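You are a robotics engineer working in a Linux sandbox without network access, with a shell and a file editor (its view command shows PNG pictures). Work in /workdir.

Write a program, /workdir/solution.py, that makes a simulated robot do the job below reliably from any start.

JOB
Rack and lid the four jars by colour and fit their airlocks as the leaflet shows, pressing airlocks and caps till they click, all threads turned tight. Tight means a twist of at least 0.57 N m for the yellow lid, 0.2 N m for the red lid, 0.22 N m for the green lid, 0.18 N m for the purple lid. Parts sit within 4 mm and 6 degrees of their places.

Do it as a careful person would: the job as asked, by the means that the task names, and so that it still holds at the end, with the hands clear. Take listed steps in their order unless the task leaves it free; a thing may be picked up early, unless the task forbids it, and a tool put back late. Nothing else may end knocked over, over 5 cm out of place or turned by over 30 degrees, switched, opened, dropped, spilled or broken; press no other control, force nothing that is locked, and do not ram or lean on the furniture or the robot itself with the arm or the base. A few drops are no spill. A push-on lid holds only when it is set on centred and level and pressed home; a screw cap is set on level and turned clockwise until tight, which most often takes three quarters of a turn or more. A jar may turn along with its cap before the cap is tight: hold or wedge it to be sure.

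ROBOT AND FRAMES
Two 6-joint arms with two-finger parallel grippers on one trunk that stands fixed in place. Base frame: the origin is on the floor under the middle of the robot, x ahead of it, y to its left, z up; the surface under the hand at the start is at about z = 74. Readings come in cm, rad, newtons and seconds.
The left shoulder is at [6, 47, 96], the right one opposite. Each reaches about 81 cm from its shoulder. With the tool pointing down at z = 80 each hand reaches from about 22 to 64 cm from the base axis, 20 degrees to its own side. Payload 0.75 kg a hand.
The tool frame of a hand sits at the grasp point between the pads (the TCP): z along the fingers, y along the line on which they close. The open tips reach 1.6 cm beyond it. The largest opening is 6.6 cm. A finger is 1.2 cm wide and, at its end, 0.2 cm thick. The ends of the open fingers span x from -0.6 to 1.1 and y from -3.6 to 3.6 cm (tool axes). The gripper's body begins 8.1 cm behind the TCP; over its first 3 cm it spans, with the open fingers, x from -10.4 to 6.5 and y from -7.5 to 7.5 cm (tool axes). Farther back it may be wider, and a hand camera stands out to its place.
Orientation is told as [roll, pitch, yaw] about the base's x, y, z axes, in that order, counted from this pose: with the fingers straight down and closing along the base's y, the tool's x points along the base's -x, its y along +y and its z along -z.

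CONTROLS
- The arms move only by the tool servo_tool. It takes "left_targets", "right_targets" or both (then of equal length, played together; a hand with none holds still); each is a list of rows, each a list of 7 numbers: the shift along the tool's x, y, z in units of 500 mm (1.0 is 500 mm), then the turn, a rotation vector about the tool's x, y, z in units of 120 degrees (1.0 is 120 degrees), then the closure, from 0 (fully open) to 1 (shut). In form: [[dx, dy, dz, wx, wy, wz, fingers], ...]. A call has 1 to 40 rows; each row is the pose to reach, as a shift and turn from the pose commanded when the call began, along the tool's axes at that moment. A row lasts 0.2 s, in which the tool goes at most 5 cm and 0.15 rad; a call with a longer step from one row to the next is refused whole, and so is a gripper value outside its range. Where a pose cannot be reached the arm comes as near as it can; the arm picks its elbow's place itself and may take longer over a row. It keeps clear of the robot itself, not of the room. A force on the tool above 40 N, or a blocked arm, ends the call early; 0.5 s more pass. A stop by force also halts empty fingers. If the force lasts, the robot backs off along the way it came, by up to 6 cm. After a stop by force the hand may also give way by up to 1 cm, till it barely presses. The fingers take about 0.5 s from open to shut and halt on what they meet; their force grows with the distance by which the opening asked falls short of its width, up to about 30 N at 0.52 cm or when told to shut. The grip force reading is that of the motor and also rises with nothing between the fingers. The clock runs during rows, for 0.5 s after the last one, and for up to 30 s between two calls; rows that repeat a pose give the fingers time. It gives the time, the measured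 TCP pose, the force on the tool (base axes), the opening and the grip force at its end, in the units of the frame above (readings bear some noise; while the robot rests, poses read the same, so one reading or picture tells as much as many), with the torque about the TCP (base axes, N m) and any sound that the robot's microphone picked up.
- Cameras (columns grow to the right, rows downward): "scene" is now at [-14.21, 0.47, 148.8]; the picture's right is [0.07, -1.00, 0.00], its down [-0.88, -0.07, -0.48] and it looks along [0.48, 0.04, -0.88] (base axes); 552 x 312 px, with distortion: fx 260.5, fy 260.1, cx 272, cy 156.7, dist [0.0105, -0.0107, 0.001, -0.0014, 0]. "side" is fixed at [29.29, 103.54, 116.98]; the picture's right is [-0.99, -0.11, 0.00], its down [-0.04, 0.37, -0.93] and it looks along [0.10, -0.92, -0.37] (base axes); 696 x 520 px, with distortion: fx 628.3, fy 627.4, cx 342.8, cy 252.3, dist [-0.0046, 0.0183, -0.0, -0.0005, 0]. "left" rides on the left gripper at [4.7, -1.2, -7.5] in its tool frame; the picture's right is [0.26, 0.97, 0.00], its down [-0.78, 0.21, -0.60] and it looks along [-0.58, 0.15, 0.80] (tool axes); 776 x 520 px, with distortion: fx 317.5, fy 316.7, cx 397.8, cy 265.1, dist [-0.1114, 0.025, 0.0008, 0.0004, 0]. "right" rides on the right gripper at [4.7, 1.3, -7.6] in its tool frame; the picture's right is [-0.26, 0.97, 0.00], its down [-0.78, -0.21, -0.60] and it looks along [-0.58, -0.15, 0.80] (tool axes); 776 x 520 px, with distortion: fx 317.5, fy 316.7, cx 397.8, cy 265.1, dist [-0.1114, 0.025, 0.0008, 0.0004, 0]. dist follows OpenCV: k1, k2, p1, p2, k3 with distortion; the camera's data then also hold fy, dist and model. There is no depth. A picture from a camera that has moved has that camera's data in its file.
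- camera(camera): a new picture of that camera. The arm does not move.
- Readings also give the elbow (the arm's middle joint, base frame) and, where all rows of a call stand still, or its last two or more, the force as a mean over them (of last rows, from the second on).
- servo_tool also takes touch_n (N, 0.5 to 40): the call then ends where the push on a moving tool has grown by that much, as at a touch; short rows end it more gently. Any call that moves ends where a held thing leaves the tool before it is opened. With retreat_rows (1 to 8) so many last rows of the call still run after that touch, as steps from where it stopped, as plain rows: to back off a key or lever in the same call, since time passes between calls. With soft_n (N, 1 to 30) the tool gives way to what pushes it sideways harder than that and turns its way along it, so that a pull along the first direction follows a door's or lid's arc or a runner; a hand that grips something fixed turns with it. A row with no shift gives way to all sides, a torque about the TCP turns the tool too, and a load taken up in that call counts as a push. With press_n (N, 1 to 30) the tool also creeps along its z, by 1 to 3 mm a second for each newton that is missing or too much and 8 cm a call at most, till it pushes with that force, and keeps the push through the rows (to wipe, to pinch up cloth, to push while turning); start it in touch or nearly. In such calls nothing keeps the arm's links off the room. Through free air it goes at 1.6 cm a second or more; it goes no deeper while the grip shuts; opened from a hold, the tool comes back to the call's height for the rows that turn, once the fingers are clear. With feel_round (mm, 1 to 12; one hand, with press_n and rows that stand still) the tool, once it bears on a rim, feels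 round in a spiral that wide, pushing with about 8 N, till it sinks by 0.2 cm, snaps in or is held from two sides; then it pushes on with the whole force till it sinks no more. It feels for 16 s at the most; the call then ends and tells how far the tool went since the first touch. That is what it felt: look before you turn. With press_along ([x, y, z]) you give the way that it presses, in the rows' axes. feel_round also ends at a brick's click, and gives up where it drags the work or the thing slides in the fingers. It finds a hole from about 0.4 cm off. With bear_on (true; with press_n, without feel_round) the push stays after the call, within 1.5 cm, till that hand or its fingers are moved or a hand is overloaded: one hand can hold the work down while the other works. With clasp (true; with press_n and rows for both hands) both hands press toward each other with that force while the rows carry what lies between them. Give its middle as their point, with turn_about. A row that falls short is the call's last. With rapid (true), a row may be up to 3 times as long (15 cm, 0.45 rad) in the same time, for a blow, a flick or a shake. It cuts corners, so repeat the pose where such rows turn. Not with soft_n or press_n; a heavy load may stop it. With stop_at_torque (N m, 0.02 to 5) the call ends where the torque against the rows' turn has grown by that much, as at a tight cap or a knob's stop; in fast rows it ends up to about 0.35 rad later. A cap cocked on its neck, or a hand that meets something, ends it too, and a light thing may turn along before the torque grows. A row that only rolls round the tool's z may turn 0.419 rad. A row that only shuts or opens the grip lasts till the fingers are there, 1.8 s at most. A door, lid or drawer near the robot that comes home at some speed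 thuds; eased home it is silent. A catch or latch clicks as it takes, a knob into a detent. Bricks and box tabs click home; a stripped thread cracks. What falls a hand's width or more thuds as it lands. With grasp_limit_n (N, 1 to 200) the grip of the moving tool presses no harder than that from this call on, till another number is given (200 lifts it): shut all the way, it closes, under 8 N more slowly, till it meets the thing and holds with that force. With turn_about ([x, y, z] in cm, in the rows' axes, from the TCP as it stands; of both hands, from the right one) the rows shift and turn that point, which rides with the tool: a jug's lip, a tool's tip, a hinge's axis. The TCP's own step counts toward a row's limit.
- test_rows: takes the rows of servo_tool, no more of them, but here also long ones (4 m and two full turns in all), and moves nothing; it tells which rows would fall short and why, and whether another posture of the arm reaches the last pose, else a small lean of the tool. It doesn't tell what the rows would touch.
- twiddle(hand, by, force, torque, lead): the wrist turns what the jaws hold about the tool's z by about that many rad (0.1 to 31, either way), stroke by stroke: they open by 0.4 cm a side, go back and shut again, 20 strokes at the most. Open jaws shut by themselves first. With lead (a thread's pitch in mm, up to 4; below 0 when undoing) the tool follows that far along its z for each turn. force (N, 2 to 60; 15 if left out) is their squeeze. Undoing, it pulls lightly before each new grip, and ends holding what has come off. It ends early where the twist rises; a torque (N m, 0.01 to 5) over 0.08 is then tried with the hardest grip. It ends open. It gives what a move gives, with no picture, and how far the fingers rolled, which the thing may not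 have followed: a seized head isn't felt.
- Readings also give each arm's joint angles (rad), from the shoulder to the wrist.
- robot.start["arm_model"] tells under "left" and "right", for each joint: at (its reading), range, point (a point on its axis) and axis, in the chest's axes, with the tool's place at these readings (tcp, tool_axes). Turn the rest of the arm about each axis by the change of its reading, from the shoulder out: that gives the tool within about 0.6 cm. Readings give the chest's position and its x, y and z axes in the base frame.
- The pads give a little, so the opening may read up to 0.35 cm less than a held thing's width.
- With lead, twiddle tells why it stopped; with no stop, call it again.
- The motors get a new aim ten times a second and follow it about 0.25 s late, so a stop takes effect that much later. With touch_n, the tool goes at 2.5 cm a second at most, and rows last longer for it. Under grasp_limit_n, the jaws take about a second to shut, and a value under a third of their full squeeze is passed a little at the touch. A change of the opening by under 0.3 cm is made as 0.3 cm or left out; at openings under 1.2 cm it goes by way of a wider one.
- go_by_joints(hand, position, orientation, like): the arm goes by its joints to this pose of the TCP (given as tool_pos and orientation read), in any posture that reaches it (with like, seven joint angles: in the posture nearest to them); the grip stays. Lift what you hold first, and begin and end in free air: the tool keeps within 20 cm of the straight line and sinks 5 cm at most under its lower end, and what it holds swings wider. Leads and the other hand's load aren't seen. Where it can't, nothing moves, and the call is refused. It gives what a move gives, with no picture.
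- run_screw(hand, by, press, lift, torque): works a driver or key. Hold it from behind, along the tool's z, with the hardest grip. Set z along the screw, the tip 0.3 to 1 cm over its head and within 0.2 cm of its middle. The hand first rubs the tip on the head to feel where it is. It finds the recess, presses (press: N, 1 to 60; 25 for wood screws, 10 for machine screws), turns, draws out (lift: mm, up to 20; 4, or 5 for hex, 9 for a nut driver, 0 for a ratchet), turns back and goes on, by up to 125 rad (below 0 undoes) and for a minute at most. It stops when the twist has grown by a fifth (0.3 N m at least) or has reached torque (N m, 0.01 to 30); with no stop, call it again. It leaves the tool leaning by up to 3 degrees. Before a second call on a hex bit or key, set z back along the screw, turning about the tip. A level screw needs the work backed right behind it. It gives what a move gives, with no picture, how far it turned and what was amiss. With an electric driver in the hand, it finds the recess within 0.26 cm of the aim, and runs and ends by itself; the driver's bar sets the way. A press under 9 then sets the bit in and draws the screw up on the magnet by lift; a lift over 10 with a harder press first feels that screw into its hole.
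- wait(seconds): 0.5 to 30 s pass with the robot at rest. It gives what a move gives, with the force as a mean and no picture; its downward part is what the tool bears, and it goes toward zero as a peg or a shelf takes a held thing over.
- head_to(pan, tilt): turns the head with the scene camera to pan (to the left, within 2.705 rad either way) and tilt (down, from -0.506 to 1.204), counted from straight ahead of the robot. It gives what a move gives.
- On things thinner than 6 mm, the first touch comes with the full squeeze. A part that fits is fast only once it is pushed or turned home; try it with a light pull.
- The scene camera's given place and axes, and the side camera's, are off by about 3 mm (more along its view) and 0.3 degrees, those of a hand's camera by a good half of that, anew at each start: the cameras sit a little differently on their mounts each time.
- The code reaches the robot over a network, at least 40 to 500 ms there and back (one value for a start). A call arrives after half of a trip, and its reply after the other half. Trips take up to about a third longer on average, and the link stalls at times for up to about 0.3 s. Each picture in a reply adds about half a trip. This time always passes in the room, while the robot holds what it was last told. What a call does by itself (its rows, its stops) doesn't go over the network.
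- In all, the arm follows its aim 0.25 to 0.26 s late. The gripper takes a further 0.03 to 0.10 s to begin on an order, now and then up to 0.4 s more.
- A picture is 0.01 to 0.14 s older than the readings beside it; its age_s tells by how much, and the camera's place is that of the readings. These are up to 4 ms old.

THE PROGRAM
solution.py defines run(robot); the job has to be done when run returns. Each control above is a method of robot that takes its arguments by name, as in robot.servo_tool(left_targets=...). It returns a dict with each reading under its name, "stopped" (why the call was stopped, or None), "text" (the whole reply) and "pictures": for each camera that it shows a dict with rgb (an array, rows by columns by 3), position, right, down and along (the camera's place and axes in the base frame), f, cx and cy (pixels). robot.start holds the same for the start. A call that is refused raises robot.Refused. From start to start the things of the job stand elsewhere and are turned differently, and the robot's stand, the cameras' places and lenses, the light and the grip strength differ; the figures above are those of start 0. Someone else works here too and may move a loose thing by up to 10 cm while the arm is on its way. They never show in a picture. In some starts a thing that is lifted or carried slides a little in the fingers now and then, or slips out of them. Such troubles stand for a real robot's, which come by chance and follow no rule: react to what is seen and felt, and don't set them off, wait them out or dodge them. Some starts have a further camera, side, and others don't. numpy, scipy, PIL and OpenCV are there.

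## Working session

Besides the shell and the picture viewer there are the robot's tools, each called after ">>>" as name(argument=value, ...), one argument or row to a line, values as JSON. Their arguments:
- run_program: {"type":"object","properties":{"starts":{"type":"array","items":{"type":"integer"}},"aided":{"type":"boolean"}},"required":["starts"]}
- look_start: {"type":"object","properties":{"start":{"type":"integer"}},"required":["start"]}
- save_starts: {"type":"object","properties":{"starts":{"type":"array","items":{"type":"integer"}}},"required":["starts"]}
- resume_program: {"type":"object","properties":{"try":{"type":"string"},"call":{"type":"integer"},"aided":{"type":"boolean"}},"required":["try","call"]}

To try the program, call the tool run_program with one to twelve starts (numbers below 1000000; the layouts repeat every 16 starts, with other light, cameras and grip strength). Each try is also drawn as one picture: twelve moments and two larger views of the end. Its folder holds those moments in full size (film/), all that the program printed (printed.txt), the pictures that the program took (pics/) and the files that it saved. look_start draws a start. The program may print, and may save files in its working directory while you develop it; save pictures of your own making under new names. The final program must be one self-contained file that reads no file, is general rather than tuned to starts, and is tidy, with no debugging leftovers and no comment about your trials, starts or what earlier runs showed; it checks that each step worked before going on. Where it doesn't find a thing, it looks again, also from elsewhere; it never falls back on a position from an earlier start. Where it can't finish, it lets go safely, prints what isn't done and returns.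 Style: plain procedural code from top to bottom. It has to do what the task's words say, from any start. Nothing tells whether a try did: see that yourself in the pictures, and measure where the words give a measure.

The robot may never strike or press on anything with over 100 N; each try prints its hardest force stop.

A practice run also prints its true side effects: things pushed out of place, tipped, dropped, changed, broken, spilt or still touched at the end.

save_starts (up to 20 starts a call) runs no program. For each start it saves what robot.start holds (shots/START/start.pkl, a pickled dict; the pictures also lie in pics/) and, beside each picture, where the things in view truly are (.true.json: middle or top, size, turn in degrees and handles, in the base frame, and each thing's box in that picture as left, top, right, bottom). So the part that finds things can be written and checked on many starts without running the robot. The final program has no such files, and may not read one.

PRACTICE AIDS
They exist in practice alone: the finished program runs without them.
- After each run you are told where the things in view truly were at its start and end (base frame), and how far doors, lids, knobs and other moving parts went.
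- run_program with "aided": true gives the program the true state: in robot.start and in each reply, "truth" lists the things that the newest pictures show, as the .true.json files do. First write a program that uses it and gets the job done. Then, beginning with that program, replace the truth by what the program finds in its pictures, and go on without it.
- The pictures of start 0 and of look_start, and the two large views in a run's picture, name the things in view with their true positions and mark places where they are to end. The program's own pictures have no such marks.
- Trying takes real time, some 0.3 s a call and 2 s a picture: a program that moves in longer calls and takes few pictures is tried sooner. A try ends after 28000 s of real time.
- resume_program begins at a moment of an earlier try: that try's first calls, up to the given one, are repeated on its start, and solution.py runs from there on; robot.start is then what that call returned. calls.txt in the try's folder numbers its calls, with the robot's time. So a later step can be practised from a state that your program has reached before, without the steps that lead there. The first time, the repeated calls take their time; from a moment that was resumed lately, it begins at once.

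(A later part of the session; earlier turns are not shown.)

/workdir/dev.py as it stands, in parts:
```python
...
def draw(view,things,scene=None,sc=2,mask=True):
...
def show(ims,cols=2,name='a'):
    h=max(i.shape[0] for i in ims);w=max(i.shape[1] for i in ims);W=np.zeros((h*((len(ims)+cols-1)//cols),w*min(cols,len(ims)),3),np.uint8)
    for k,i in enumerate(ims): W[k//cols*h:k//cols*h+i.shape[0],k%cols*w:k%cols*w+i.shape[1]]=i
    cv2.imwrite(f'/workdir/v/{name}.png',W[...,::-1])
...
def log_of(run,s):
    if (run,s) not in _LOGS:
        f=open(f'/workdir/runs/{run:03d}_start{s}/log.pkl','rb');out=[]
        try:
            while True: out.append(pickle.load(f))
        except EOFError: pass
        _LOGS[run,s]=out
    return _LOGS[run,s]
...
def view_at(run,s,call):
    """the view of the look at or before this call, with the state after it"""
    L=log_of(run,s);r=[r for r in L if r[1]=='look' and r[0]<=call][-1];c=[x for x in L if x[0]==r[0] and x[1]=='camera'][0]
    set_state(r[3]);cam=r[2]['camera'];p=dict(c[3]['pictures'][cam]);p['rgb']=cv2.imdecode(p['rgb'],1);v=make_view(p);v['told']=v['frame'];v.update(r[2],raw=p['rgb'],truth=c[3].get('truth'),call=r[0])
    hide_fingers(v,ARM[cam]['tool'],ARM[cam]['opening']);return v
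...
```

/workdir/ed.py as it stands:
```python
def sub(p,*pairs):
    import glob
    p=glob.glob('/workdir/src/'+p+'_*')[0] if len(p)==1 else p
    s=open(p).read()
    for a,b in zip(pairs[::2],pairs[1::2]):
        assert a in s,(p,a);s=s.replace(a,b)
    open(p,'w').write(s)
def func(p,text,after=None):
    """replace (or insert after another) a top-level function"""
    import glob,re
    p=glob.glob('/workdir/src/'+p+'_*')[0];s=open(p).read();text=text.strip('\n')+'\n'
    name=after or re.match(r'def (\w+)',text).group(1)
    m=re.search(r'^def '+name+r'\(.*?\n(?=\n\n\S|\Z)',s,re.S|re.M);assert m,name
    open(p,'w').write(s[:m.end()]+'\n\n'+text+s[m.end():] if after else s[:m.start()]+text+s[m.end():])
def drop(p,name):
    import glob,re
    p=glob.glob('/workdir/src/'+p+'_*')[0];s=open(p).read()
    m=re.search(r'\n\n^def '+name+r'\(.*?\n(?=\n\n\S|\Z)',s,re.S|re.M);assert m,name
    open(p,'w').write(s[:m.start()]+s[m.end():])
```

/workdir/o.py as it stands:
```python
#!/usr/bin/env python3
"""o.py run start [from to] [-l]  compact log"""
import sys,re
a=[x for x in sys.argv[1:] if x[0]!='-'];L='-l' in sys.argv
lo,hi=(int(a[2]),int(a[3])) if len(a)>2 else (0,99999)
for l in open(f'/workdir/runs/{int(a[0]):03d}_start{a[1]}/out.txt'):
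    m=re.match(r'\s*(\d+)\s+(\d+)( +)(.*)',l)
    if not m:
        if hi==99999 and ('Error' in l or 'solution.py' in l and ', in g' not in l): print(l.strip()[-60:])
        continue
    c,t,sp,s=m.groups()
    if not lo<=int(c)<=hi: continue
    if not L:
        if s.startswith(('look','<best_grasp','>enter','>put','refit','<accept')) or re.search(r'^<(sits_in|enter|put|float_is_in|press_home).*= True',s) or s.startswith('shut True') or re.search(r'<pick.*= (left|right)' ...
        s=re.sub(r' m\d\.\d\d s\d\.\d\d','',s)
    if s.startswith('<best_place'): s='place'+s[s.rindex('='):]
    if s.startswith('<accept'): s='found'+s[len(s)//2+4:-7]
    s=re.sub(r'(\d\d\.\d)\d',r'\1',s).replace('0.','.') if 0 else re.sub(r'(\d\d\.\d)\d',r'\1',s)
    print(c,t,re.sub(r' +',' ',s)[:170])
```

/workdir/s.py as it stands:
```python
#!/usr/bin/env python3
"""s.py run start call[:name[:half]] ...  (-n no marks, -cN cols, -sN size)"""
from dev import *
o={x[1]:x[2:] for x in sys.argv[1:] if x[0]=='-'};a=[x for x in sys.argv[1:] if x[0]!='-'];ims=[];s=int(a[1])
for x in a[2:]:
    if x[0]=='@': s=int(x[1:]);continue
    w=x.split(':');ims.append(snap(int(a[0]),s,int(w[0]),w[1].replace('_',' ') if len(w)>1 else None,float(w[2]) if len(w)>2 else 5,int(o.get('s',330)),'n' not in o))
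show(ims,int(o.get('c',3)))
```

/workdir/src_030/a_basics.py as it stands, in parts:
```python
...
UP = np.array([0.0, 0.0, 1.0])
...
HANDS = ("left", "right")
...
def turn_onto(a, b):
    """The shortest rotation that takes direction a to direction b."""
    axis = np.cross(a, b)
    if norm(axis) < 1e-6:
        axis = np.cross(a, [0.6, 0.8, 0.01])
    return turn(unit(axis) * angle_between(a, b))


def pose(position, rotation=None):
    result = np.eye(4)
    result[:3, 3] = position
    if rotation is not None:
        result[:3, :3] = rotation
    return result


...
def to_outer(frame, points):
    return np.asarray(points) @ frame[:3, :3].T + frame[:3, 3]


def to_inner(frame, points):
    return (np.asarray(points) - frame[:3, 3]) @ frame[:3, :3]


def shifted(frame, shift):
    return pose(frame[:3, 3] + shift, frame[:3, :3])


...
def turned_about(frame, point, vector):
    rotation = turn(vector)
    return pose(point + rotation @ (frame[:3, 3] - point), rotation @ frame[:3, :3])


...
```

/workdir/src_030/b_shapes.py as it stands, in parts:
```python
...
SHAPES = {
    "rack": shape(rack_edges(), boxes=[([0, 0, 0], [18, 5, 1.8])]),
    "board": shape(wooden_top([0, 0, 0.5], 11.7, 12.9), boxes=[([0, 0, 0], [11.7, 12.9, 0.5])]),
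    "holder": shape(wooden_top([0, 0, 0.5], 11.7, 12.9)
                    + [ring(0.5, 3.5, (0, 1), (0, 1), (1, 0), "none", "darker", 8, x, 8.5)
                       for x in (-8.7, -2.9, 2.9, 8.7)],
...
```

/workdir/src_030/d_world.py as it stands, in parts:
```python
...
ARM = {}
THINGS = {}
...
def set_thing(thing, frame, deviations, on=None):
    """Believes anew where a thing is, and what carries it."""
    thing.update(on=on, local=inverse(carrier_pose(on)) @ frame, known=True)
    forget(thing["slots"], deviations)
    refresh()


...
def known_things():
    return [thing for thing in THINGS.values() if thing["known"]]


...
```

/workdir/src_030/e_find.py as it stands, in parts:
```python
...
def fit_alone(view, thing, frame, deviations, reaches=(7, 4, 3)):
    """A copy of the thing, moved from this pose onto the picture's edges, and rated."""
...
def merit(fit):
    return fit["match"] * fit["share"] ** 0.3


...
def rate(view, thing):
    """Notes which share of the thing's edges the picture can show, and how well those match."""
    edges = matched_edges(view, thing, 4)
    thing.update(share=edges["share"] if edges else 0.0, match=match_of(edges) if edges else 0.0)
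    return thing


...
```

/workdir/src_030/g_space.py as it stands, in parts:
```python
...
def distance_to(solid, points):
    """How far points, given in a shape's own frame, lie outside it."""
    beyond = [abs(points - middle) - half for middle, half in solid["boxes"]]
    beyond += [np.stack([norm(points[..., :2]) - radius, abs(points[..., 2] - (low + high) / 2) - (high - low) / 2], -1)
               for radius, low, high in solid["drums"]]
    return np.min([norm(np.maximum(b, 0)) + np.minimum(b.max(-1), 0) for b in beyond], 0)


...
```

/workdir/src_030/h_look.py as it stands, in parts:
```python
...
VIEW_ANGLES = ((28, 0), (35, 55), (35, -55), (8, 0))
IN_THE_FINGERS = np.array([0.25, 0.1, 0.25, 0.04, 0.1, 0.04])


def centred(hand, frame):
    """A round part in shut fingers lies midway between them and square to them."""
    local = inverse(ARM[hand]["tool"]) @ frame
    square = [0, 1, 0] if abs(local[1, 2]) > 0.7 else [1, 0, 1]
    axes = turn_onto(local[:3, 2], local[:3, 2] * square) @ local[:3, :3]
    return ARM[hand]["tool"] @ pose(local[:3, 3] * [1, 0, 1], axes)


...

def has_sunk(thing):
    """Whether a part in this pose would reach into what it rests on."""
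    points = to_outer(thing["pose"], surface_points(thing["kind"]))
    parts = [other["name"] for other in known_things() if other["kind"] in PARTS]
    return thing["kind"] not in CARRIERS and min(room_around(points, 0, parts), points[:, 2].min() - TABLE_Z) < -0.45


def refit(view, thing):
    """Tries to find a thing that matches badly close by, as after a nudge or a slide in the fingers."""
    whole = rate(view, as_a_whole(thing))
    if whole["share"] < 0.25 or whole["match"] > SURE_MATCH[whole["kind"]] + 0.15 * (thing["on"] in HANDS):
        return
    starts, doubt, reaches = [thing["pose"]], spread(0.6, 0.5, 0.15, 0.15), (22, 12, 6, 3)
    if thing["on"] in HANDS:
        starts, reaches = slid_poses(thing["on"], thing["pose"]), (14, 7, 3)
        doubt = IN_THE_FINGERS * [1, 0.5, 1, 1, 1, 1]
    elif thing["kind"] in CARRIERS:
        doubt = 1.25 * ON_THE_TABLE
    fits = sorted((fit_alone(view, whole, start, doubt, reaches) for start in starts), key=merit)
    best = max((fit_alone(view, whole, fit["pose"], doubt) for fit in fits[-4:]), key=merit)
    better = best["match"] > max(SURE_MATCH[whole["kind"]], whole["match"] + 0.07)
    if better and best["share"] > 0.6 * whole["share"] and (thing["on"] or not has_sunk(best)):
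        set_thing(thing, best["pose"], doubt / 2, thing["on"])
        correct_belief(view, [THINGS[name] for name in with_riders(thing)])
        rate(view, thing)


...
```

```bash
cd /workdir && sed -n 330,640p src/j_job.py
```

```text
                     and thing["colour"] not in set(COLOURS) - {colour}]
            seats.append((seat_in(parent, kind, colour), [airlock] if kind == "airlock" and airlock else parts))
    return seats


def next_step(colour):
    """What this jar needs next; None when it is complete."""
    lid = THINGS[colour + " lid"]
    if not THINGS[colour + " jar"]["fitted"]:
        return "jar"
    if not lid["tight"]:
        return "turn" if lid["fitted"] else "lid"
    airlock = part_on(lid, "airlock")
    for kind in ("airlock", "float", "cap"):
        part = airlock if kind == "airlock" else part_on(airlock, kind)
        if not (part and part["fitted"]):
            return kind
    return None


def fit_one(kind):
    """Fits the part of this kind that is easiest to fit, or takes it a stage on its way."""
    if missing_parts([kind]) and FRUITLESS.count(kind) < 2 and not search([kind]):
        FRUITLESS.append(kind)
    options = []
    for rank, (goal, parts) in enumerate(open_seats(kind)):
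        if parts and (not options or min(options)[0] > (DETOUR if kind in ("jar", "lid") else 99)):
            places, onward = routes_to(parts[0], goal)
            options += [(best_grasp(part, onward)["cost"] + 8 * rank, rank, part["name"], goal, places, onward)
                        for part in parts]
    if options:
        cost, _, name, goal, places, onward = min(options)
        thing = THINGS[name]
        if not np.isfinite(cost):
            thing["looks"] = thing.get("looks", 0) + 1
            if thing["looks"] < 4:
                look_at(thing["pose"][:3, 3], thing["looks"], 20)
        make_sure_of(thing)
        if thing["known"]:
            bring(thing, goal, places, onward)


# ---------------------------------------------------------------- screwing

def twist_felt(hand):
    return -np.dot(ROBOT["reading"][hand + "_wrist_torque"], ARM[hand]["tool"][:3, 2]) - WRIST_FRICTION


def upright_tool(hand, middle, roll):
    """The pose in which the tool holds a lid from straight above, with the wrist rolled so far."""
    tool = pose(middle + 1.15 * UP, TOOL_DOWN)
    return tool @ pose(0, turn((roll - goal_angles(hand, tool)[5]) * UP)) @ pose([-0.1, 0, 0])


def roll_about(hand, tool, point, by, push):
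    count = int(abs(by) / 0.13) + 2
    turns = np.outer(np.arange(1, count + 1) / count * by, tool[:3, 2])
    return follow({hand: goal_angles(hand, np.array([turned_about(tool, point, vector) for vector in turns]))}, 1, push)


def twist_tight(hand, wanted):
    """Rolls the wrist on step by step till the twist is well above the wanted one."""
    twists = [0.0, 0.0]
    while min(twists[-2:]) < wanted + 0.2 and len(twists) < 30 and ARM[hand]["angles"][5] < 2.7:
        step = np.clip((wanted + 0.35 - twists[-1]) / 6, 0.012, 0.1)
        send_commands({hand: [ARM[hand]["command"] @ pose(0, turn(share * step * UP)) for share in (0.5, 1, 1)]})
        twists.append(twist_felt(hand))
    send_commands({hand: [ARM[hand]["command"] @ pose(0, turn(-twists[-1] / 25 * UP))] * 2})
    return np.minimum(twists[1:], twists[:-1]).max() > wanted + 0.1


def tighten_with_both_hands(hand, jar, lid):
    """Lifts the jar by its lid, has the other hand hold it, turns the lid tight and sees that it is right down."""
    helper, side = OTHER[hand], np.sign(SHOULDER[hand][1])
    ARM[helper]["closure"] = 0.0
    ready = (go_straight(hand, shifted(ARM[hand]["tool"], 4 * UP), 5)
             and travel(hand, pose([37, 3 * side, 102], pointing(-90 * DEG * side, 33 * DEG))) and look(hand))
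    for back in (9, 5, 0):
        ready = ready and holds_still(hand, jar)
        if ready:
            axes = turn_onto(-ARM[hand]["tool"][:3, 2], jar["pose"][:3, 2]) @ pointing(90 * DEG * side, 47 * DEG)
            grasp = pose(to_outer(jar["pose"], [0, 0, -1.8]), axes) @ pose([-0.3, 0, -0.4 - back])
            ready = travel(helper, grasp) if back == 9 else go_straight(helper, grasp, 5)
            ready = ready and (not back or rate(look(helper), jar)["match"] > 0.4)
    if ready and holds_still(hand, jar):
        set_opening(helper, 0)
        ARM[helper]["bound"] = ARM[hand]["bound"] = True
        tight = ARM[helper]["opening"] > 4.8 and twist_tight(hand, TIGHT[lid["colour"]])
        set_opening(helper, FULL_OPENING)
        ARM[helper]["bound"] = ARM[hand]["bound"] = False
        go_straight(helper, ARM[helper]["tool"] @ pose([0, 0, -8]))
        loosen(jar, spread(0.15, 0.1, 0.04, 0.04))
        loosen(lid, spread(0.02, 0.2, 0.02))
        look(helper)
        lid["tight"] = tight and abs(lid["local"][2, 3] - LID_HEIGHT) < 0.22 and lid["local"][2, 2] > np.cos(4 * DEG)
    park(helper)


def run_down(hand, lid, neck, by):
    """Takes hold of the lid from above and turns it so far down its thread. False if it doesn't sit right."""
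    ARM[hand]["closure"] = 0.0
    if not (park(OTHER[hand]) and travel(hand, shifted(upright_tool(hand, lid["pose"][:3, 3], -2.6), 2.6 * UP))):
        return False
    loosen(lid, spread(0.05, 0.2, 0.02))
    if sits_in(look(hand), lid, neck, 1.0, 0.55):
        middle = lid["pose"][:3, 3]
        tool = upright_tool(hand, middle, -2.6)
        go_straight(hand, tool, 4)
        settle(hand, tool, 0.12, 2)
        if shut_on(hand, lid, GRIPS["lid"][0][2]):
            ARM[hand]["bound"] = True
            go_straight(hand, tool, 2, 3, 8)
            roll_about(hand, tool, middle, by, 10)
            ease_off(hand)
            ARM[hand]["bound"] = False
            if ARM[hand]["opening"] > 4.5:
                return True
        set_opening(hand, FULL_OPENING)
        withdraw(hand)
    if is_absent(lid):
        lose(THINGS[neck["on"]])
    else:
        lid.update(fitted=False, screwed=False)
        set_thing(lid, lid["pose"], spread(0.3, 0.3, 0.1, 0.1))
    return False


def screw_tight(colour):
    """Runs the lid down in two strokes, tightens it and racks the jar again."""
    jar, lid = THINGS[colour + " jar"], THINGS[colour + " lid"]
    hand, neck = nearer_hand(lid["pose"][:3, 3]), seat_in(jar, "lid")
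    if not lid["screwed"] and run_down(hand, lid, neck, 5.2):
        let_go(hand, lid, jar["name"])
        fix_in(lid, neck, 1.1)
        lid["screwed"] = True
    if lid["screwed"] and run_down(hand, lid, neck, 3.3):
        frame = lid["pose"]
        set_thing(jar, frame @ pose(-LID_HEIGHT * UP), np.array([0.3, 0.2, 0.15, 0.04, 0.06, 0.01]), hand)
        set_thing(lid, frame, spread(0.02, 0.04, 0.005), jar["name"])
        jar["fitted"] = False
        tighten_with_both_hands(hand, jar, lid)
        deliver(hand, jar, seat_in(THINGS["rack"], "jar", colour), [])


# ---------------------------------------------------------------- sliding the rack

BALKED_HOLDS = []


def working_pose():
    """Where the rack should stand so that a hand can reach straight down on each jar."""
    rack, outline = THINGS["rack"]["pose"], surface_points("rack")
    options = []
    for x in np.arange(31.0, max(rack[0, 3], 31.5)):
        for y in rack[1, 3] + np.arange(-2.0, 2.1):
            frame = pose([x, y, rack[2, 3]], turn(-90 * DEG * UP))
            sockets = to_outer(frame, [[along, SOCKET_Y, 0] for along in SOCKET_X.values()])
            reach = np.min([norm((sockets - SHOULDER[hand])[:, :2]) for hand in HANDS], 0).max()
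            sweep = np.array([to_outer(nudged(rack, share * step_between(rack, frame)), outline)
                              for share in (0.3, 0.65, 1)])
            room = min(room_around(sweep, 0, ("rack",)).min(), table_margin(sweep).min())
            options.append((max(reach, 51) + 0.1 * y - 0.05 * x - 0.7 * min(x, 32) - 5 * min(room, 1.5), frame))
    return min(options, key=lambda option: option[0])[1]


def fingertip_holds(hand, goal, spot, way):
    """The tool's poses, in the rack's frame, with the shut fingertips at this spot; the roomiest first."""
    rack, balls = THINGS["rack"]["pose"], hand_balls(0.7)
    tips = np.array([pose(spot, rack[:3, :3].T @ pointing(heading * DEG, tilt * DEG) @ turn([lean * DEG, 0, 0]))
                     for heading in range(0, 360, 10) for tilt in range(-30, 56, 5)
                     for lean in range(-30, 31, 15) if lean == 0 or (way > 0 and tilt < 30)]) @ pose([-0.3, 0, -1.2])
    for _ in range(6 * (way > 0)):
        tips[:, 1, 3] += (distance_to(SHAPES["rack"], placed_balls(tips, balls)) - balls[:, 3]).min(1) - 0.15
    before, after = rack @ pose([0, -way, 0]) @ tips, goal @ tips
    above = pose(4 * UP) @ before
    cost = 12 * tips[:, 2, 2] + sum(posture_cost(hand, tools) for tools in (before, above, after))
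    cost -= 12 * sum(np.minimum(clearance(tools, balls, ("rack",)), 1) for tools in (before, above, rack @ tips))
    cost -= 12 * np.minimum(clearance(after, balls, ["rack", *filter(jar_under, THINGS)]), 1)
    cost += 40 * sum(abs(tips - hold).max((1, 2)) < 0.35 for hold in BALKED_HOLDS)
    ranks = {choice: cost[choice] - 12 * min(told_room(hand, before[choice]), told_room(hand, after[choice]), 1)
             for choice in np.argsort(cost)[:40] if np.isfinite(cost[choice])}
    return tips[sorted(ranks, key=ranks.get)[:8]]


def sees_rack(view):
    return bool(view) and rate(view, THINGS["rack"])["match"] > 0.8 * SURE_MATCH["rack"]


def check_rack():
    """Clears the hands away and makes sure of where the rack stands."""
    for hand in HANDS:
        if park(hand):
            set_opening(hand, FULL_OPENING)
    for turn_of_view in range(3):
        if sees_rack(look_at(to_outer(THINGS["rack"]["pose"], [-9, 0, 4]), turn_of_view)):
            break
        find_rack_again(overview())


def lead_fingertips(holds, frames, speed):
    """Takes both hands, in step, to their holds on a rack in each of these poses. False if they were stopped."""
    paths = {hand: [] for hand in holds}
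    starts = {hand: ARM[hand]["tool"] for hand in holds}
    for frame in frames:
        steps = {hand: step_between(starts[hand], frame @ holds[hand]) for hand in holds}
        count = int(max(norm(step[:3]) for step in steps.values()) / (0.2 * speed)) + 1
        for hand, step in steps.items():
            paths[hand] += [goal_angles(hand, nudged(starts[hand], step * (i + 1) / count)) for i in range(count)]
            starts[hand] = frame @ holds[hand]
    return follow(paths)


def slide_rack(goal, spots, way):
    """Slides the rack with both hands' shut fingertips, which bear on these spots of it, toward its y or back."""
    rack, planned, holds = THINGS["rack"], THINGS["rack"]["pose"], {}
    clear, lifted = pose([0, -way, 0]), pose([0, -way, 4])
    for hand, spot in spots.items():
        set_opening(hand, 0.65)
        holds[hand] = next((hold for hold in fingertip_holds(hand, goal, spot, way)
                            if not ROBOT["reading"]["stopped"] and travel(hand, rack["pose"] @ lifted @ hold)), None)
        if holds[hand] is None or not sees_rack(look(hand)) or not has_stayed(rack, planned, 1.5):
            return
    if lead_fingertips(holds, [rack["pose"] @ clear], 5) and lead_fingertips(holds, [rack["pose"], goal], 3):
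        lead_fingertips(holds, [goal @ clear, goal @ lifted], 6)
        set_thing(rack, goal, ON_THE_TABLE)
    else:
        went = np.mean([ARM[hand]["tool"] - rack["pose"] @ holds[hand] for hand in holds], 0)[0, 3]
        set_thing(rack, shifted(rack["pose"], [way * max(way * went, 0), 0, 0]), ON_THE_TABLE)
        BALKED_HOLDS.extend(holds.values())
        for hand in holds:
            go_straight(hand, shifted(ARM[hand]["tool"], [-0.3 * way, 0, 4]), 4)
    for hand in holds:
        look(hand)


def is_near(frame, goal, within):
    step = step_between(frame, goal)
    return abs(step[0]) + 13.5 * abs(step[5]) < within and abs(step[1]) < 3.5


def draw_rack_near():
    """Hooks into the end holes and pulls the empty rack into both arms' reach."""
    for _ in range(3):
        goal = working_pose()
        if not is_near(THINGS["rack"]["pose"], goal, 1.6):
            slide_rack(goal, {"left": [-13.5, -1.75, 1.0], "right": [13.5, -1.75, 1.0]}, -1)
            check_rack()


def push_rack_back(home):
    """Pushes the rack by its very ends while there is little room in front of it, and then the rest of the way."""
    for _ in range(5):
        rack = THINGS["rack"]["pose"]
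        if not is_near(rack, home, 2.5) and rack[0, 3] < home[0, 3] - 1.5:
            goal, out = (shifted(rack, [4, 0, 0]), 16.8) if rack[0, 3] < 34.5 else (home, 15.5)
            slide_rack(goal, {"left": [-out, -5.5, 0.8], "right": [out, -5.5, 0.8]}, 1)
            check_rack()


# ---------------------------------------------------------------- the job

STEPS = {"jar": 24, "lid": 20, "turn": 10, "airlock": 26, "float": 26, "cap": 22}


def fit_everything():
    """Works through the leaflet's steps; after a mishap the earliest step that is open comes first again."""
    tries = dict.fromkeys(STEPS, 0)
    while True:
        step = next((step for step in STEPS if step in map(next_step, COLOURS) and tries[step] < STEPS[step]), None)
        if step is None:
            return
        tries[step] += 1
        if step == "turn":
            loose = [colour for colour in COLOURS if next_step(colour) == step]
            screw_tight(loose[tries[step] // 7 % len(loose)])
        else:
            fit_one(step)


def assemble():
    if survey():
        home = THINGS["rack"]["pose"]
        draw_rack_near()
        fit_everything()
        push_rack_back(home)


def run(robot):
    begin(robot)
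    try:
        assemble()
    except (robot.Refused, ValueError, cv2.error) as trouble:
        print("Had to stop:", trouble)
    for thing in known_things():
        if thing["on"] in HANDS:
            set_aside(thing["on"], thing)
    for hand in HANDS:
        park(hand)
    for colour in COLOURS:
        if next_step(colour):
            print(f"Not done: the {colour} jar, from its step '{next_step(colour)}' on.")
```

```bash
cd /workdir && export OMP_NUM_THREADS=1; ./o.py 24 418 538 560 -l | cut -c1-260; ./s.py 24 418 545 548 551 553
```

```text
539 904 look r airlock 2(61.7,-27.4,76.8) t92 m0.70 s1.00 rack m0.00
541 905 look r airlock 2(61.7,-27.4,76.8) t92 m0.63 s0.64 rack m0.00
546 913 shut True 0.62 29.8
548 914 look r airlock 2(61.6,-27.6,80.2) t92 m0.06 s0.39 rack m0.00 in(-3.03,-0.00,1.39)
548 914 <pick airlock 2(61.6,-27.6,80.2) t92 m0.06 s0.39 = right
548 914 place= 19.0 @None(44.5,-45.0,75.6) t90 (42.4,-42.7,76.9)
548 914 >put right airlock 2(61.6,-27.6,80.2) t92 m0.06 s0.39 @None(44.5,-45.0,75.6) t90 (42.4,-42.7,76.9) False
551 922 look r airlock 2(44.5,-44.8,78.4) t90 m0.06 s0.40 rack m0.00 in(-3.03,-0.00,1.39)
553 924 look r airlock 2(44.5,-45.0,76.7) t90 m0.06 s0.40 rack m0.00 in(-3.03,-0.00,1.39)
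557 930 <lose airlock 2(44.4,-44.8,75.4) t90 m0.06 s0.73 = None
557 930 <lose cap 2(37.4,-38.5,75.1) t19 m0.09 s0.56 = None
557 930 found1 airlock 2(38.7,-37.9,75.6) t104 m0.71 s0.71
557 930 look r airlock 2(40.4,-40.6,74.9) t75 m0.72 s0.71 rack m0.00
557 930 >fit_one airlock
557 930 <best_grasp airlock 2(40.4,-40.6,74.9) t75 m0.72 s0.71 = grasp right g0 sl25 c4.3 o5.2
557 930 <best_grasp airlock 3(61.6,-35.1,76.5) t85 m0.00 s0.00 = grasp right g2 sl70 c30.6 o1.8
559 936 found1 cap 2(35.9,-38.2,74.9) t17 m0.96 s0.92
559 936 look r rack m0.00
559 936 >bring airlock 2(40.5,-40.2,75.7) t70 m0.79 s0.74 @green lid(32.9,2.55,88.7) t0 
559 936 <best_grasp airlock 2(40.5,-40.2,75.7) t70 m0.79 s0.74 = grasp right g0 sl35 c0.6 o5.2
```

View /workdir/v/a.png

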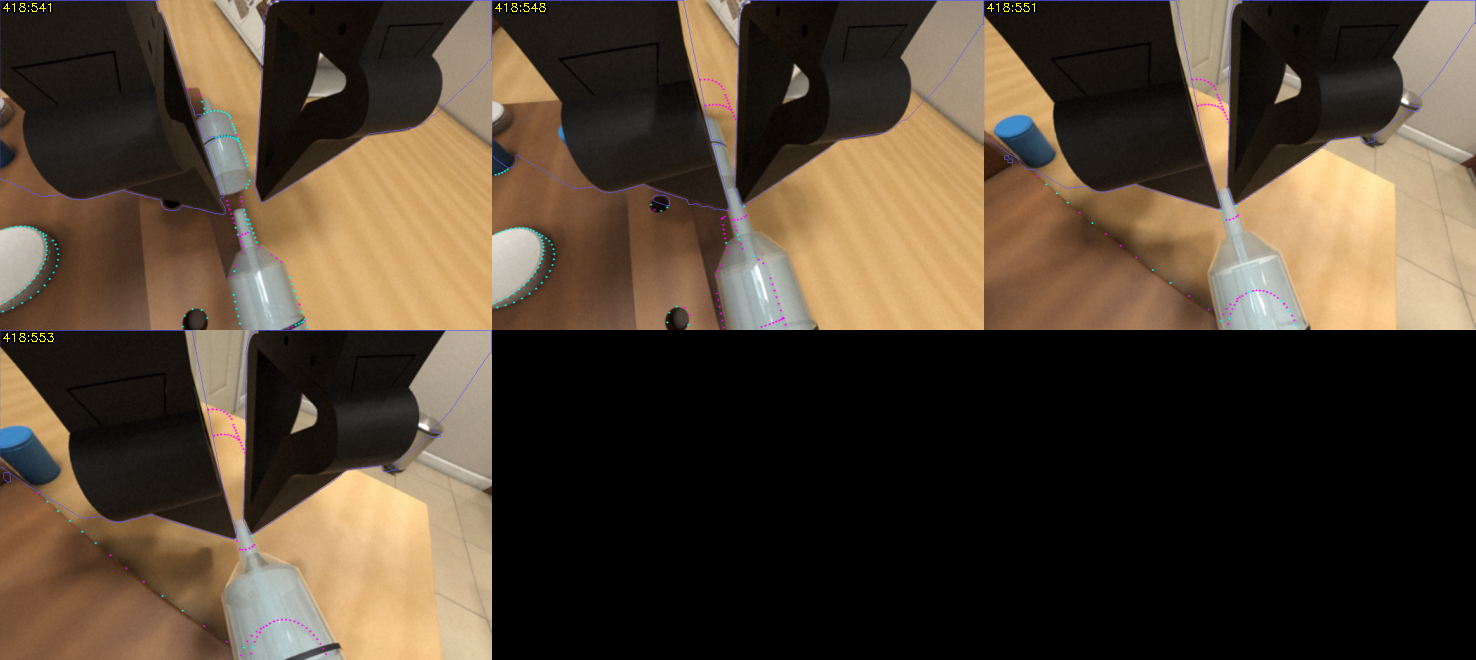

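```bash
cd /workdir; diff -r src src_030 && echo same; cat src/b_shapes.py
```

```text
same


# ---------------------------------------------------------------- what the things look like
# A shape has its origin in its middle and its z along its axis. An edge point is a row of
# position, tangent, the normals of the two faces that meet there, the direction out of the
# marked region, the cue when it is an outline, the cue when both faces show, and its own number.

CUES = ("none", "own", "crease", "darker", "brighter", "line", "pale line", "greyer", "hole", "pale", "glossy",
        "any") + COLOURS
CUE = {name: number for number, name in enumerate(CUES)}
SOCKET_X = dict(zip(COLOURS, (-13.5, -4.5, 4.5, 13.5)))
SOCKET_Y = 0.6


def edge_rows(points, tangents, face_a, face_b, outward, outline, inner):
    columns = np.broadcast_arrays(points, tangents, face_a, face_b, outward)
    return np.hstack([*columns, np.tile([CUE[outline], CUE[inner]], (len(points), 1))])


def ring(radius, z, face_a, face_b, outward, outline, inner, count=36, x=0.0, y=0.0):
    """A circular edge; faces and outward are given as (radial, axial)."""
    angle = np.arange(count) * 2 * np.pi / count
    radial = np.c_[np.cos(angle), np.sin(angle), 0 * angle]
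    a, b, out = (radial * v[0] + UP * v[1] for v in (face_a, face_b, outward))
    return edge_rows(radial * radius + [x, y, z], np.cross(UP, radial), a, b, out, outline, inner)


def straight(start, end, face_a, face_b, outward, outline, inner, spacing):
    count = max(2, int(norm(end - start) / spacing))
    points = start + np.outer((np.arange(count) + 1) / (count + 1), end - start)
    return edge_rows(points, unit(end - start), face_a, face_b, outward, outline, inner)


def rectangle_sides(middle, half_x, half_y):
    for out in np.array([[1.0, 0, 0], [0, 1, 0], [-1, 0, 0], [0, -1, 0]]):
        centre, along = middle + out * [half_x, half_y, 0], np.cross(UP, out) * [half_x, half_y, 0]
        yield centre - along, centre + along, out


def wooden_top(middle, half_x, half_y):
    return [straight(a, b, UP, out, out - UP, "darker", "brighter", 1.2)
            for a, b, out in rectangle_sides(np.array(middle), half_x, half_y)]


def lid_edges(z):
    return [ring(2.585, z + 0.6, (0, 1), (1, 0), (1, -1), "own", "crease"),
            ring(2.585, z - 0.95, (0, -1), (1, 0), (1, 1), "own", "none"),
            ring(1.04, z + 0.95, (0, 1), (1, 0), (1, 0), "hole", "none", 24),
            ring(1.04, z + 0.7, (0, 1), (1, 0), (1, -1), "none", "hole", 24)]


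def rack_edges():
    edges = wooden_top([0, 0, 1.8], 18, 5)
    for colour, x in SOCKET_X.items():
        edges.append(ring(2.95, 1.8, (0, 1), (0, 1), (1, 0), "none", "darker", 24, x, SOCKET_Y))
        edges += [straight(a, b, UP, UP, out, "none", colour, 0.7)
                  for a, b, out in rectangle_sides(np.array([x, -3.82, 1.82]), 2.6, 0.87)]
    return edges


def shape(edges, flanks=(), drums=(), boxes=()):
    """flanks: (radius, z, radius, z, cue); drums: (radius, low, high); boxes: (middle, half sizes)."""
    rows = np.vstack([np.c_[edge, np.full(len(edge), number)] for number, edge in enumerate(edges)])
    radius = max([drum[0] for drum in drums] + [norm(box[1][:2]) for box in boxes])
    half = max([drum[2] for drum in drums] + [box[1][2] for box in boxes[:1]])
    return {"edges": rows, "flanks": flanks, "drums": drums, "boxes": boxes, "radius": radius, "half": half}


BAND = [ring(2.81, 1.88, (1, 0), (1, -0.12), (0, 1), "none", "own", 48),
        ring(2.81, -0.3, (1, 0), (1, -0.12), (0, -1), "none", "own", 48)]
LID_HEIGHT = 5.2
SHAPES = {
    "rack": shape(rack_edges(), boxes=[([0, 0, 0], [18, 5, 1.8])]),
    "board": shape(wooden_top([0, 0, 0.5], 11.7, 12.9), boxes=[([0, 0, 0], [11.7, 12.9, 0.5])]),
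    "holder": shape(wooden_top([0, 0, 0.5], 11.7, 12.9)
                    + [ring(0.5, 3.5, (0, 1), (0, 1), (1, 0), "none", "darker", 8, x, 8.5)
                       for x in (-8.7, -2.9, 2.9, 8.7)],
                    boxes=[([0, 0, 0], [11.7, 12.9, 0.5]), ([0, 8.5, 2], [11.05, 1.7, 1.5])]),
    "jar": shape(BAND + [ring(2.08, 5.48, (0, 0), (0, 0), (1, 0), "none", "line")],
                 flanks=[(2.81, -0.2, 2.81, 1.8, "own")], drums=[(2.8, -5.5, 3.4), (2.3, 3.4, 5.5)]),
    "lidded jar": shape(BAND + lid_edges(LID_HEIGHT), drums=[(2.8, -5.5, 3.4), (2.6, 4.25, 5.85), (1.0, 5.85, 6.15)],
                        flanks=[(2.81, -0.2, 2.81, 1.8, "own"), (2.58, 4.35, 2.58, 5.75, "own")]),
    "lid": shape(lid_edges(0) + [ring(2.25, -0.95, (0, -1), (0, -1), (1, 0), "none", "darker")],
                 flanks=[(2.58, -0.85, 2.58, 0.55, "own")], drums=[(2.6, -0.95, 0.65), (1.0, 0.65, 0.95)]),
    "airlock": shape([ring(1.58, 1.7, (1, 0), (1, 0), (0, 1), "none", "line", 48),
                      ring(1.58, 4.5, (0, 1), (1, 0), (1, -1), "greyer", "none"),
                      ring(1.51, 4.55, (0, 1), (0, 1), (1, 0), "none", "pale line"),
                      ring(0.35, -4.5, (0, -1), (1, 0), (1, 1), "greyer", "none", 12)],
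                     flanks=[(1.53, -0.6, 1.53, 4.3, "greyer"), (0.85, -1.9, 1.6, -0.85, "greyer"),
                             (0.35, -4.4, 0.47, -2.0, "greyer")],
                     drums=[(1.6, -0.9, 4.5), (1.0, -1.8, -0.9), (0.4, -4.5, -1.8)]),
    "float": shape([ring(1.06, 1.65, (0, 1), (1, 0), (1, -1), "glossy", "glossy"),
                    ring(1.06, -1.7, (0, -1), (1, 0), (1, 1), "own", "none")],
                   flanks=[(1.05, -1.6, 1.05, 1.6, "own")], drums=[(1.1, -1.7, 1.7)]),
    "cap": shape([ring(1.88, 0.56, (0, 1), (1, 0), (1, -1), "pale", "any", 54),
                  ring(1.85, -0.6, (0, -1), (1, 0), (1, 1), "any", "any"),
                  ring(1.62, -0.6, (0, -1), (-0.8, -0.6), (1, 0), "none", "darker")],
                 flanks=[(1.87, -0.62, 1.87, 0.5, "any")], drums=[(1.9, -0.6, 0.6)]),
}
STEM_EDGE = 102
COLOUR_MIDDLE = {"jar": 0.8, "lidded jar": LID_HEIGHT, "lid": 0.0, "airlock": 1.1, "float": 0.0, "cap": 0.0}
SURE_MATCH = {"rack": 0.5, "board": 0.4, "holder": 0.4, "lidded jar": 0.65,
              "jar": 0.52, "lid": 0.62, "airlock": 0.5, "float": 0.65, "cap": 0.7}
FIRST_MATCH = {**SURE_MATCH, "cap": 0.88, "lidded jar": 0.55}

# One finger as two convex pieces: x, distance outward from its tip's inner face, z.
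FINGER = (np.array([[0.85, 0, 1.9], [-0.2, 0, 1.8], [0.85, 0.25, 1.9], [-2.1, 0.65, -5.2], [2.0, 0.5, -3.6],
                    [2.0, 2.3, -3.6], [-2.1, 3.0, -5.2]]),
          np.array([[2.0, 0.5, -3.6], [2.0, 2.3, -3.6], [2.65, 0.65, -4.7], [2.65, 3.0, -4.7], [2.6, 3.2, -5.6],
                    [1.9, 3.4, -7.3], [1.9, 0.75, -7.3], [-2.1, 0.65, -5.2], [-2.1, 0.75, -7.3]]))
```

```bash
cd /workdir && export OMP_NUM_THREADS=1 PYTHONPATH=/workdir && python3 - <<'E'
from ed import *
func('h','''
def slid_poses(hand, thing):
    """Where a held part may be after it has slid or swung in the fingers; an airlock may point any way."""
    tool, frame = ARM[hand]["tool"], centred(hand, thing["pose"])
    across, closing, along = tool[:3, :3].T
    angles = sorted(np.arange(-3, 3.1, 0.25), key=abs)[:25 if thing["kind"] == "airlock" and thing["match"] < 0.3 else 9]
    swung = [turned_about(frame, to_outer(tool, [0.3, 0, 1]), angle * closing) for angle in angles]
    shifts = [x * across + z * along for x in (-0.6, 0, 0.6) for z in (-0.7, -0.35, 0, 0.35, 0.7, 1.05)]
    return swung + [shifted(start, shift) for start in swung[:3] for shift in shifts]
''')
func('h','''
def is_plausible(thing):
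    """Whether a held part in this pose is between the pads, or a loose one doesn't reach into what it rests on."""
    if thing["on"] in HANDS:
        pads = to_outer(ARM[thing["on"]]["tool"], PAD_POINTS)
        return distance_to(SHAPES[thing["kind"]], to_inner(thing["pose"], pads)).min() < 0.2
    return bool(thing["on"]) or not has_sunk(thing)
''',after='has_sunk')
sub('h','IN_THE_FINGERS = np.array([0.25, 0.1, 0.25, 0.04, 0.1, 0.04])\n','IN_THE_FINGERS = np.array([0.25, 0.1, 0.25, 0.04, 0.1, 0.04])\nPAD_POINTS = np.array([[x, 0, z] for x in (-0.2, 0.3, 0.8) for z in np.linspace(-1, 1.8, 8)])\n',
 'slid_poses(thing["on"], thing["pose"])','slid_poses(thing["on"], whole)',
 '''    fits = sorted((fit_alone(view, whole, start, doubt, reaches) for start in starts), key=merit)
''','''    fits = [fit_alone(view, whole, start, doubt, reaches) for start in starts]
    fits.sort(key=lambda fit: (is_plausible(fit), merit(fit)))
''',
 '(thing["on"] or not has_sunk(best))','is_plausible(best)')
E
grep -n "has_sunk\|def as_a_whole\|def fit_alone\|def merit\|def rate" -A0 src/*.py; grep -n "def as_a_whole" -A12 src/*.py; grep -n "def fit_alone" -A22 src/*.py;  grep -n "def merit" -A6 src/*.py; ./o.py 30 514 | grep -n "airlock" | grep "in(" | head -20 | cut -c1-200
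```

```text
src/e_find.py:242:def fit_alone(view, thing, frame, deviations, reaches=(7, 4, 3)):
--
src/e_find.py:256:def merit(fit):
--
src/e_find.py:279:def as_a_whole(thing):
--
src/e_find.py:401:def rate(view, thing):
--
src/h_look.py:28:def has_sunk(thing):
--
src/h_look.py:40:    return bool(thing["on"]) or not has_sunk(thing)
src/e_find.py:279:def as_a_whole(thing):
src/e_find.py-280-    """A copy of the thing whose shape takes in the lid that is screwed on it."""
src/e_find.py-281-    return dict(thing, kind="lidded jar" if is_lidded(thing) else thing["kind"])
src/e_find.py-282-
src/e_find.py-283-
src/e_find.py-284-def find_parts(view):
src/e_find.py-285-    """Looks in a hand's picture for all the parts that are missing."""
src/e_find.py-286-    for kind, colour in dict.fromkeys((thing["kind"], thing["colour"]) for thing in missing_parts(PARTS)):
src/e_find.py-287-        barren = [np.full(2, -99)]
src/e_find.py-288-        for thing in [thing for thing in missing_parts([kind]) if thing["colour"] == colour]:
src/e_find.py-289-            signs = unexplained(view, thing)
src/e_find.py-290-            for middle, extent, distance in colour_patches(view, signs, kind):
src/e_find.py-291-                if distance < 48 and norm(np.array(barren) - middle).min() > 3:
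src/e_find.py:242:def fit_alone(view, thing, frame, deviations, reaches=(7, 4, 3)):
src/e_find.py-243-    """A copy of the thing, moved from this pose onto the picture's edges, and rated."""
src/e_find.py-244-    trial, total = dict(thing, pose=frame), np.zeros(6)
src/e_find.py-245-    axes = np.kron(np.eye(2), carrier_pose(thing["on"])[:3, :3])
src/e_find.py-246-    for reach in reaches:
src/e_find.py-247-        edges = matched_edges(view, trial, reach)
src/e_find.py-248-        if edges:
src/e_find.py-249-            step = solve_edges(pose_slopes(edges, trial["pose"][:3, 3]), edges["offset"], edges["score"],
src/e_find.py-250-                               axes / deviations ** 2 @ axes.T, -total, reach / 2, 1.2)[0]
src/e_find.py-251-            total += step
src/e_find.py-252-            trial["pose"] = nudged(trial["pose"], step)
src/e_find.py-253-    return rate(view, trial)
src/e_find.py-254-
src/e_find.py-255-
src/e_find.py-256-def merit(fit):
src/e_find.py-257-    return fit["match"] * fit["share"] ** 0.3
src/e_find.py-258-
src/e_find.py-259-
src/e_find.py-260-def best_sighting(view, thing, signs, middle, extent):
src/e_find.py-261-    """The likeliest resting pose of the part at one patch of its colour, if any is convincing."""
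src/e_find.py-262-    kind = thing["kind"]
src/e_find.py-263-    tries = sorted((slide_onto(view, signs, kind, frame, extent / 3) for frame in resting_poses(view, kind, middle)),
src/e_find.py-264-                   key=lambda found: -found[0] - 0.08 * (found[1][2, 2] > 0.99))
src/e_find.py:256:def merit(fit):
src/e_find.py-257-    return fit["match"] * fit["share"] ** 0.3
src/e_find.py-258-
src/e_find.py-259-
src/e_find.py-260-def best_sighting(view, thing, signs, middle, extent):
src/e_find.py-261-    """The likeliest resting pose of the part at one patch of its colour, if any is convincing."""
src/e_find.py-262-    kind = thing["kind"]
```

```bash
cd /workdir; diff -r src src_030; export OMP_NUM_THREADS=1; ./o.py 30 514 0 2000 -l | grep "look r" | grep "airlock" | grep " in(" | head -14 | cut -c1-200
```

```text
diff -r src/h_look.py src_030/h_look.py
7d6
< PAD_POINTS = np.array([[x, 0, z] for x in (-0.2, 0.3, 0.8) for z in np.linspace(-1, 1.8, 8)])
18,20c17,19
< def slid_poses(hand, thing):
<     """Where a held part may be after it has slid or swung in the fingers; an airlock may point any way."""
<     tool, frame = ARM[hand]["tool"], centred(hand, thing["pose"])
---
> def slid_poses(hand, frame):
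>     """Where a held part may be after it has slid or swung in the fingers."""
>     tool, frame = ARM[hand]["tool"], centred(hand, frame)
22,23c21
<     angles = sorted(np.arange(-3, 3.1, 0.25), key=abs)[:25 if thing["kind"] == "airlock" and thing["match"] < 0.3 else 9]
<     swung = [turned_about(frame, to_outer(tool, [0.3, 0, 1]), angle * closing) for angle in angles]
---
>     swung = [turned_about(frame, to_outer(tool, [0.3, 0, 1]), angle * closing) for angle in np.linspace(-1, 1, 9)]
25c23
<     return swung + [shifted(start, shift) for start in swung[:3] for shift in shifts]
---
>     return swung + [shifted(start, shift) for start in swung[3:6] for shift in shifts]
35,42d32
< def is_plausible(thing):
<     """Whether a held part in this pose is between the pads, or a loose one doesn't reach into what it rests on."""
<     if thing["on"] in HANDS:
<         pads = to_outer(ARM[thing["on"]]["tool"], PAD_POINTS)
<         return distance_to(SHAPES[thing["kind"]], to_inner(thing["pose"], pads)).min() < 0.2
<     return bool(thing["on"]) or not has_sunk(thing)
< 
< 
50c40
<         starts, reaches = slid_poses(thing["on"], whole), (14, 7, 3)
---
>         starts, reaches = slid_poses(thing["on"], thing["pose"]), (14, 7, 3)
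54,55c44
<     fits = [fit_alone(view, whole, start, doubt, reaches) for start in starts]
<     fits.sort(key=lambda fit: (is_plausible(fit), merit(fit)))
---
>     fits = sorted((fit_alone(view, whole, start, doubt, reaches) for start in starts), key=merit)
58c47
<     if better and best["share"] > 0.6 * whole["share"] and is_plausible(best):
---
>     if better and best["share"] > 0.6 * whole["share"] and (thing["on"] or not has_sunk(best)):
568 957 look r airlock 4(58.1,-28.9,83.3) t1 m0.69 s0.78 rack m0.00 in(1.60,0.06,3.56)
570 962 look r airlock 4(33.8,3.34,93.5) t0 m0.73 s0.78 rack m0.76 in(1.60,0.05,3.56)
572 964 look r airlock 4(33.9,3.42,92.7) t0 m0.74 s0.79 rack m0.76 in(1.60,0.04,3.56)
574 965 look r airlock 4(33.9,3.48,91.7) t0 m0.74 s0.78 rack m0.76 in(1.60,0.05,3.56)
579 972 look r airlock 4(33.9,3.34,89.2) t1 m0.75 s0.67 rack m0.78 in(1.61,-0.01,3.57)
622 1039 look r airlock 1(58.0,-17.2,83.4) t0 m0.80 s0.69 err(0.14,0.07,0.13) T0 rack m0.00 in(0.98,-0.02,1.74)
624 1044 look r airlock 1(33.9,12.3,94.0) t0 m0.77 s0.66 err(-0.05,-0.06,-0.07) T0 rack m0.80 in(0.96,-0.01,1.76)
626 1046 look r airlock 1(34.0,12.4,92.8) t1 m0.78 s0.66 err(-0.06,-0.05,-0.02) T0 rack m0.86 in(0.96,-0.01,1.76)
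628 1047 look r airlock 1(33.9,12.3,91.9) t0 m0.77 s0.67 err(-0.06,-0.04,-0.01) T1 rack m0.84 in(0.96,-0.01,1.76)
634 1055 look r airlock 1(34.0,12.3,89.5) t0 m0.72 s0.52 err(-0.05,-0.10,-0.11) T1 rack m0.83 in(0.99,-0.01,1.73)
652 1084 look r airlock 2(61.9,-26.9,77.4) t91 m0.71 s0.61 rack m0.00 in(3.55,-0.23,3.95)
655 1092 look r airlock 2(44.5,-45.0,78.2) t90 m0.02 s0.66 rack m0.00 in(3.55,-0.23,3.95)
657 1094 look r airlock 2(44.5,-44.9,76.6) t90 m0.02 s0.66 rack m0.00 in(3.54,-0.23,3.95)
769 1298 look r airlock 2(61.9,-23.8,79.9) t89 m0.88 s0.31 err(0.19,0.14,0.05) T89 rack m0.00 in(-2.84,-0.06,0.08)
```

```bash
cd /workdir && export OMP_NUM_THREADS=1 PYTHONPATH=/workdir && python3 - <<'E'
from ed import *
sub('h','''    angles = sorted(np.arange(-3, 3.1, 0.25), key=abs)[:25 if thing["kind"] == "airlock" and thing["match"] < 0.3 else 9]
''','''    widest = 3 if thing["kind"] == "airlock" and thing["match"] < 0.3 else 1
    angles = sorted(np.arange(-widest, widest + 0.1, 0.25), key=abs)
''')
E
cat > t79.py <<'E'
exec(open("dev.py").read())
ims=[]
for run,s,call,before in ((30,514,652,True),(30,514,655,True),(24,418,548,False),(24,418,551,False)):
    v=view_at(run,s,call);t=THINGS['airlock 2']
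    if before:
        L=log_of(run,s);r=[r for r in L if r[1]=='look' and r[0]<652][-1]
        ax=r[3]['THINGS']['airlock 2']['pose'][:3,2]
        v652=view_at(run,s,652);tool=ARM['right']['tool'];a=tool[:3,:3].T@ax
        local=pose(np.array([0.3,0,1.15])+3.3*a,turn_onto(UP,a))
        v=view_at(run,s,call);t=THINGS['airlock 2']
        set_thing(t,centred('right',ARM['right']['tool']@local),IN_THE_FINGERS,'right')
    rate(v,t);print(s,call,'before',t['local'][:3,3],t['local'][:3,2],round(t['match'],2),round(t['share'],2));t0=time.time()
    refit(v,t);print('   after',t['local'][:3,3],t['local'][:3,2],round(t['match'],2),round(t['share'],2),round(time.time()-t0,1))
    ims.append(draw(v,[t],known_things(),sc=1)[::-1,::-1])
show(ims)
E
python3 t79.py
```

```text
Traceback (most recent call last):
  File "/workdir/t79.py", line 1, in <module>
    exec(open("dev.py").read())
    ~~~~^^^^^^^^^^^^^^^^^^^^^^^
  File "<string>", line 3, in <module>
ModuleNotFoundError: No module named 'cv2'
```

View /workdir/v/a.png

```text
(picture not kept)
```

```bash
cd /workdir && echo $PYTHONPATH; export OMP_NUM_THREADS=1; python3 t79.py
```

```text
514 652 before [3.6  0.   1.16] [ 1. -0.  0.] 0.02 0.52
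   after [-3.13  0.05  0.67] [-1.    0.03  0.04] 0.69 0.33 0.9
514 655 before [3.6  0.   1.16] [ 1. -0.  0.] 0.01 0.53
   after [3.6  0.   1.16] [ 1. -0.  0.] 0.01 0.53 0.9
418 548 before [-3.03 -0.    1.39] [-1. -0.  0.] 0.06 0.39
   after [-3.03 -0.    1.39] [-1. -0.  0.] 0.06 0.39 0.8
418 551 before [-3.03 -0.    1.39] [-1. -0.  0.] 0.06 0.4
   after [ 4.19 -0.08  2.29] [ 0.97 -0.02  0.23] 0.6 0.41 0.8
```

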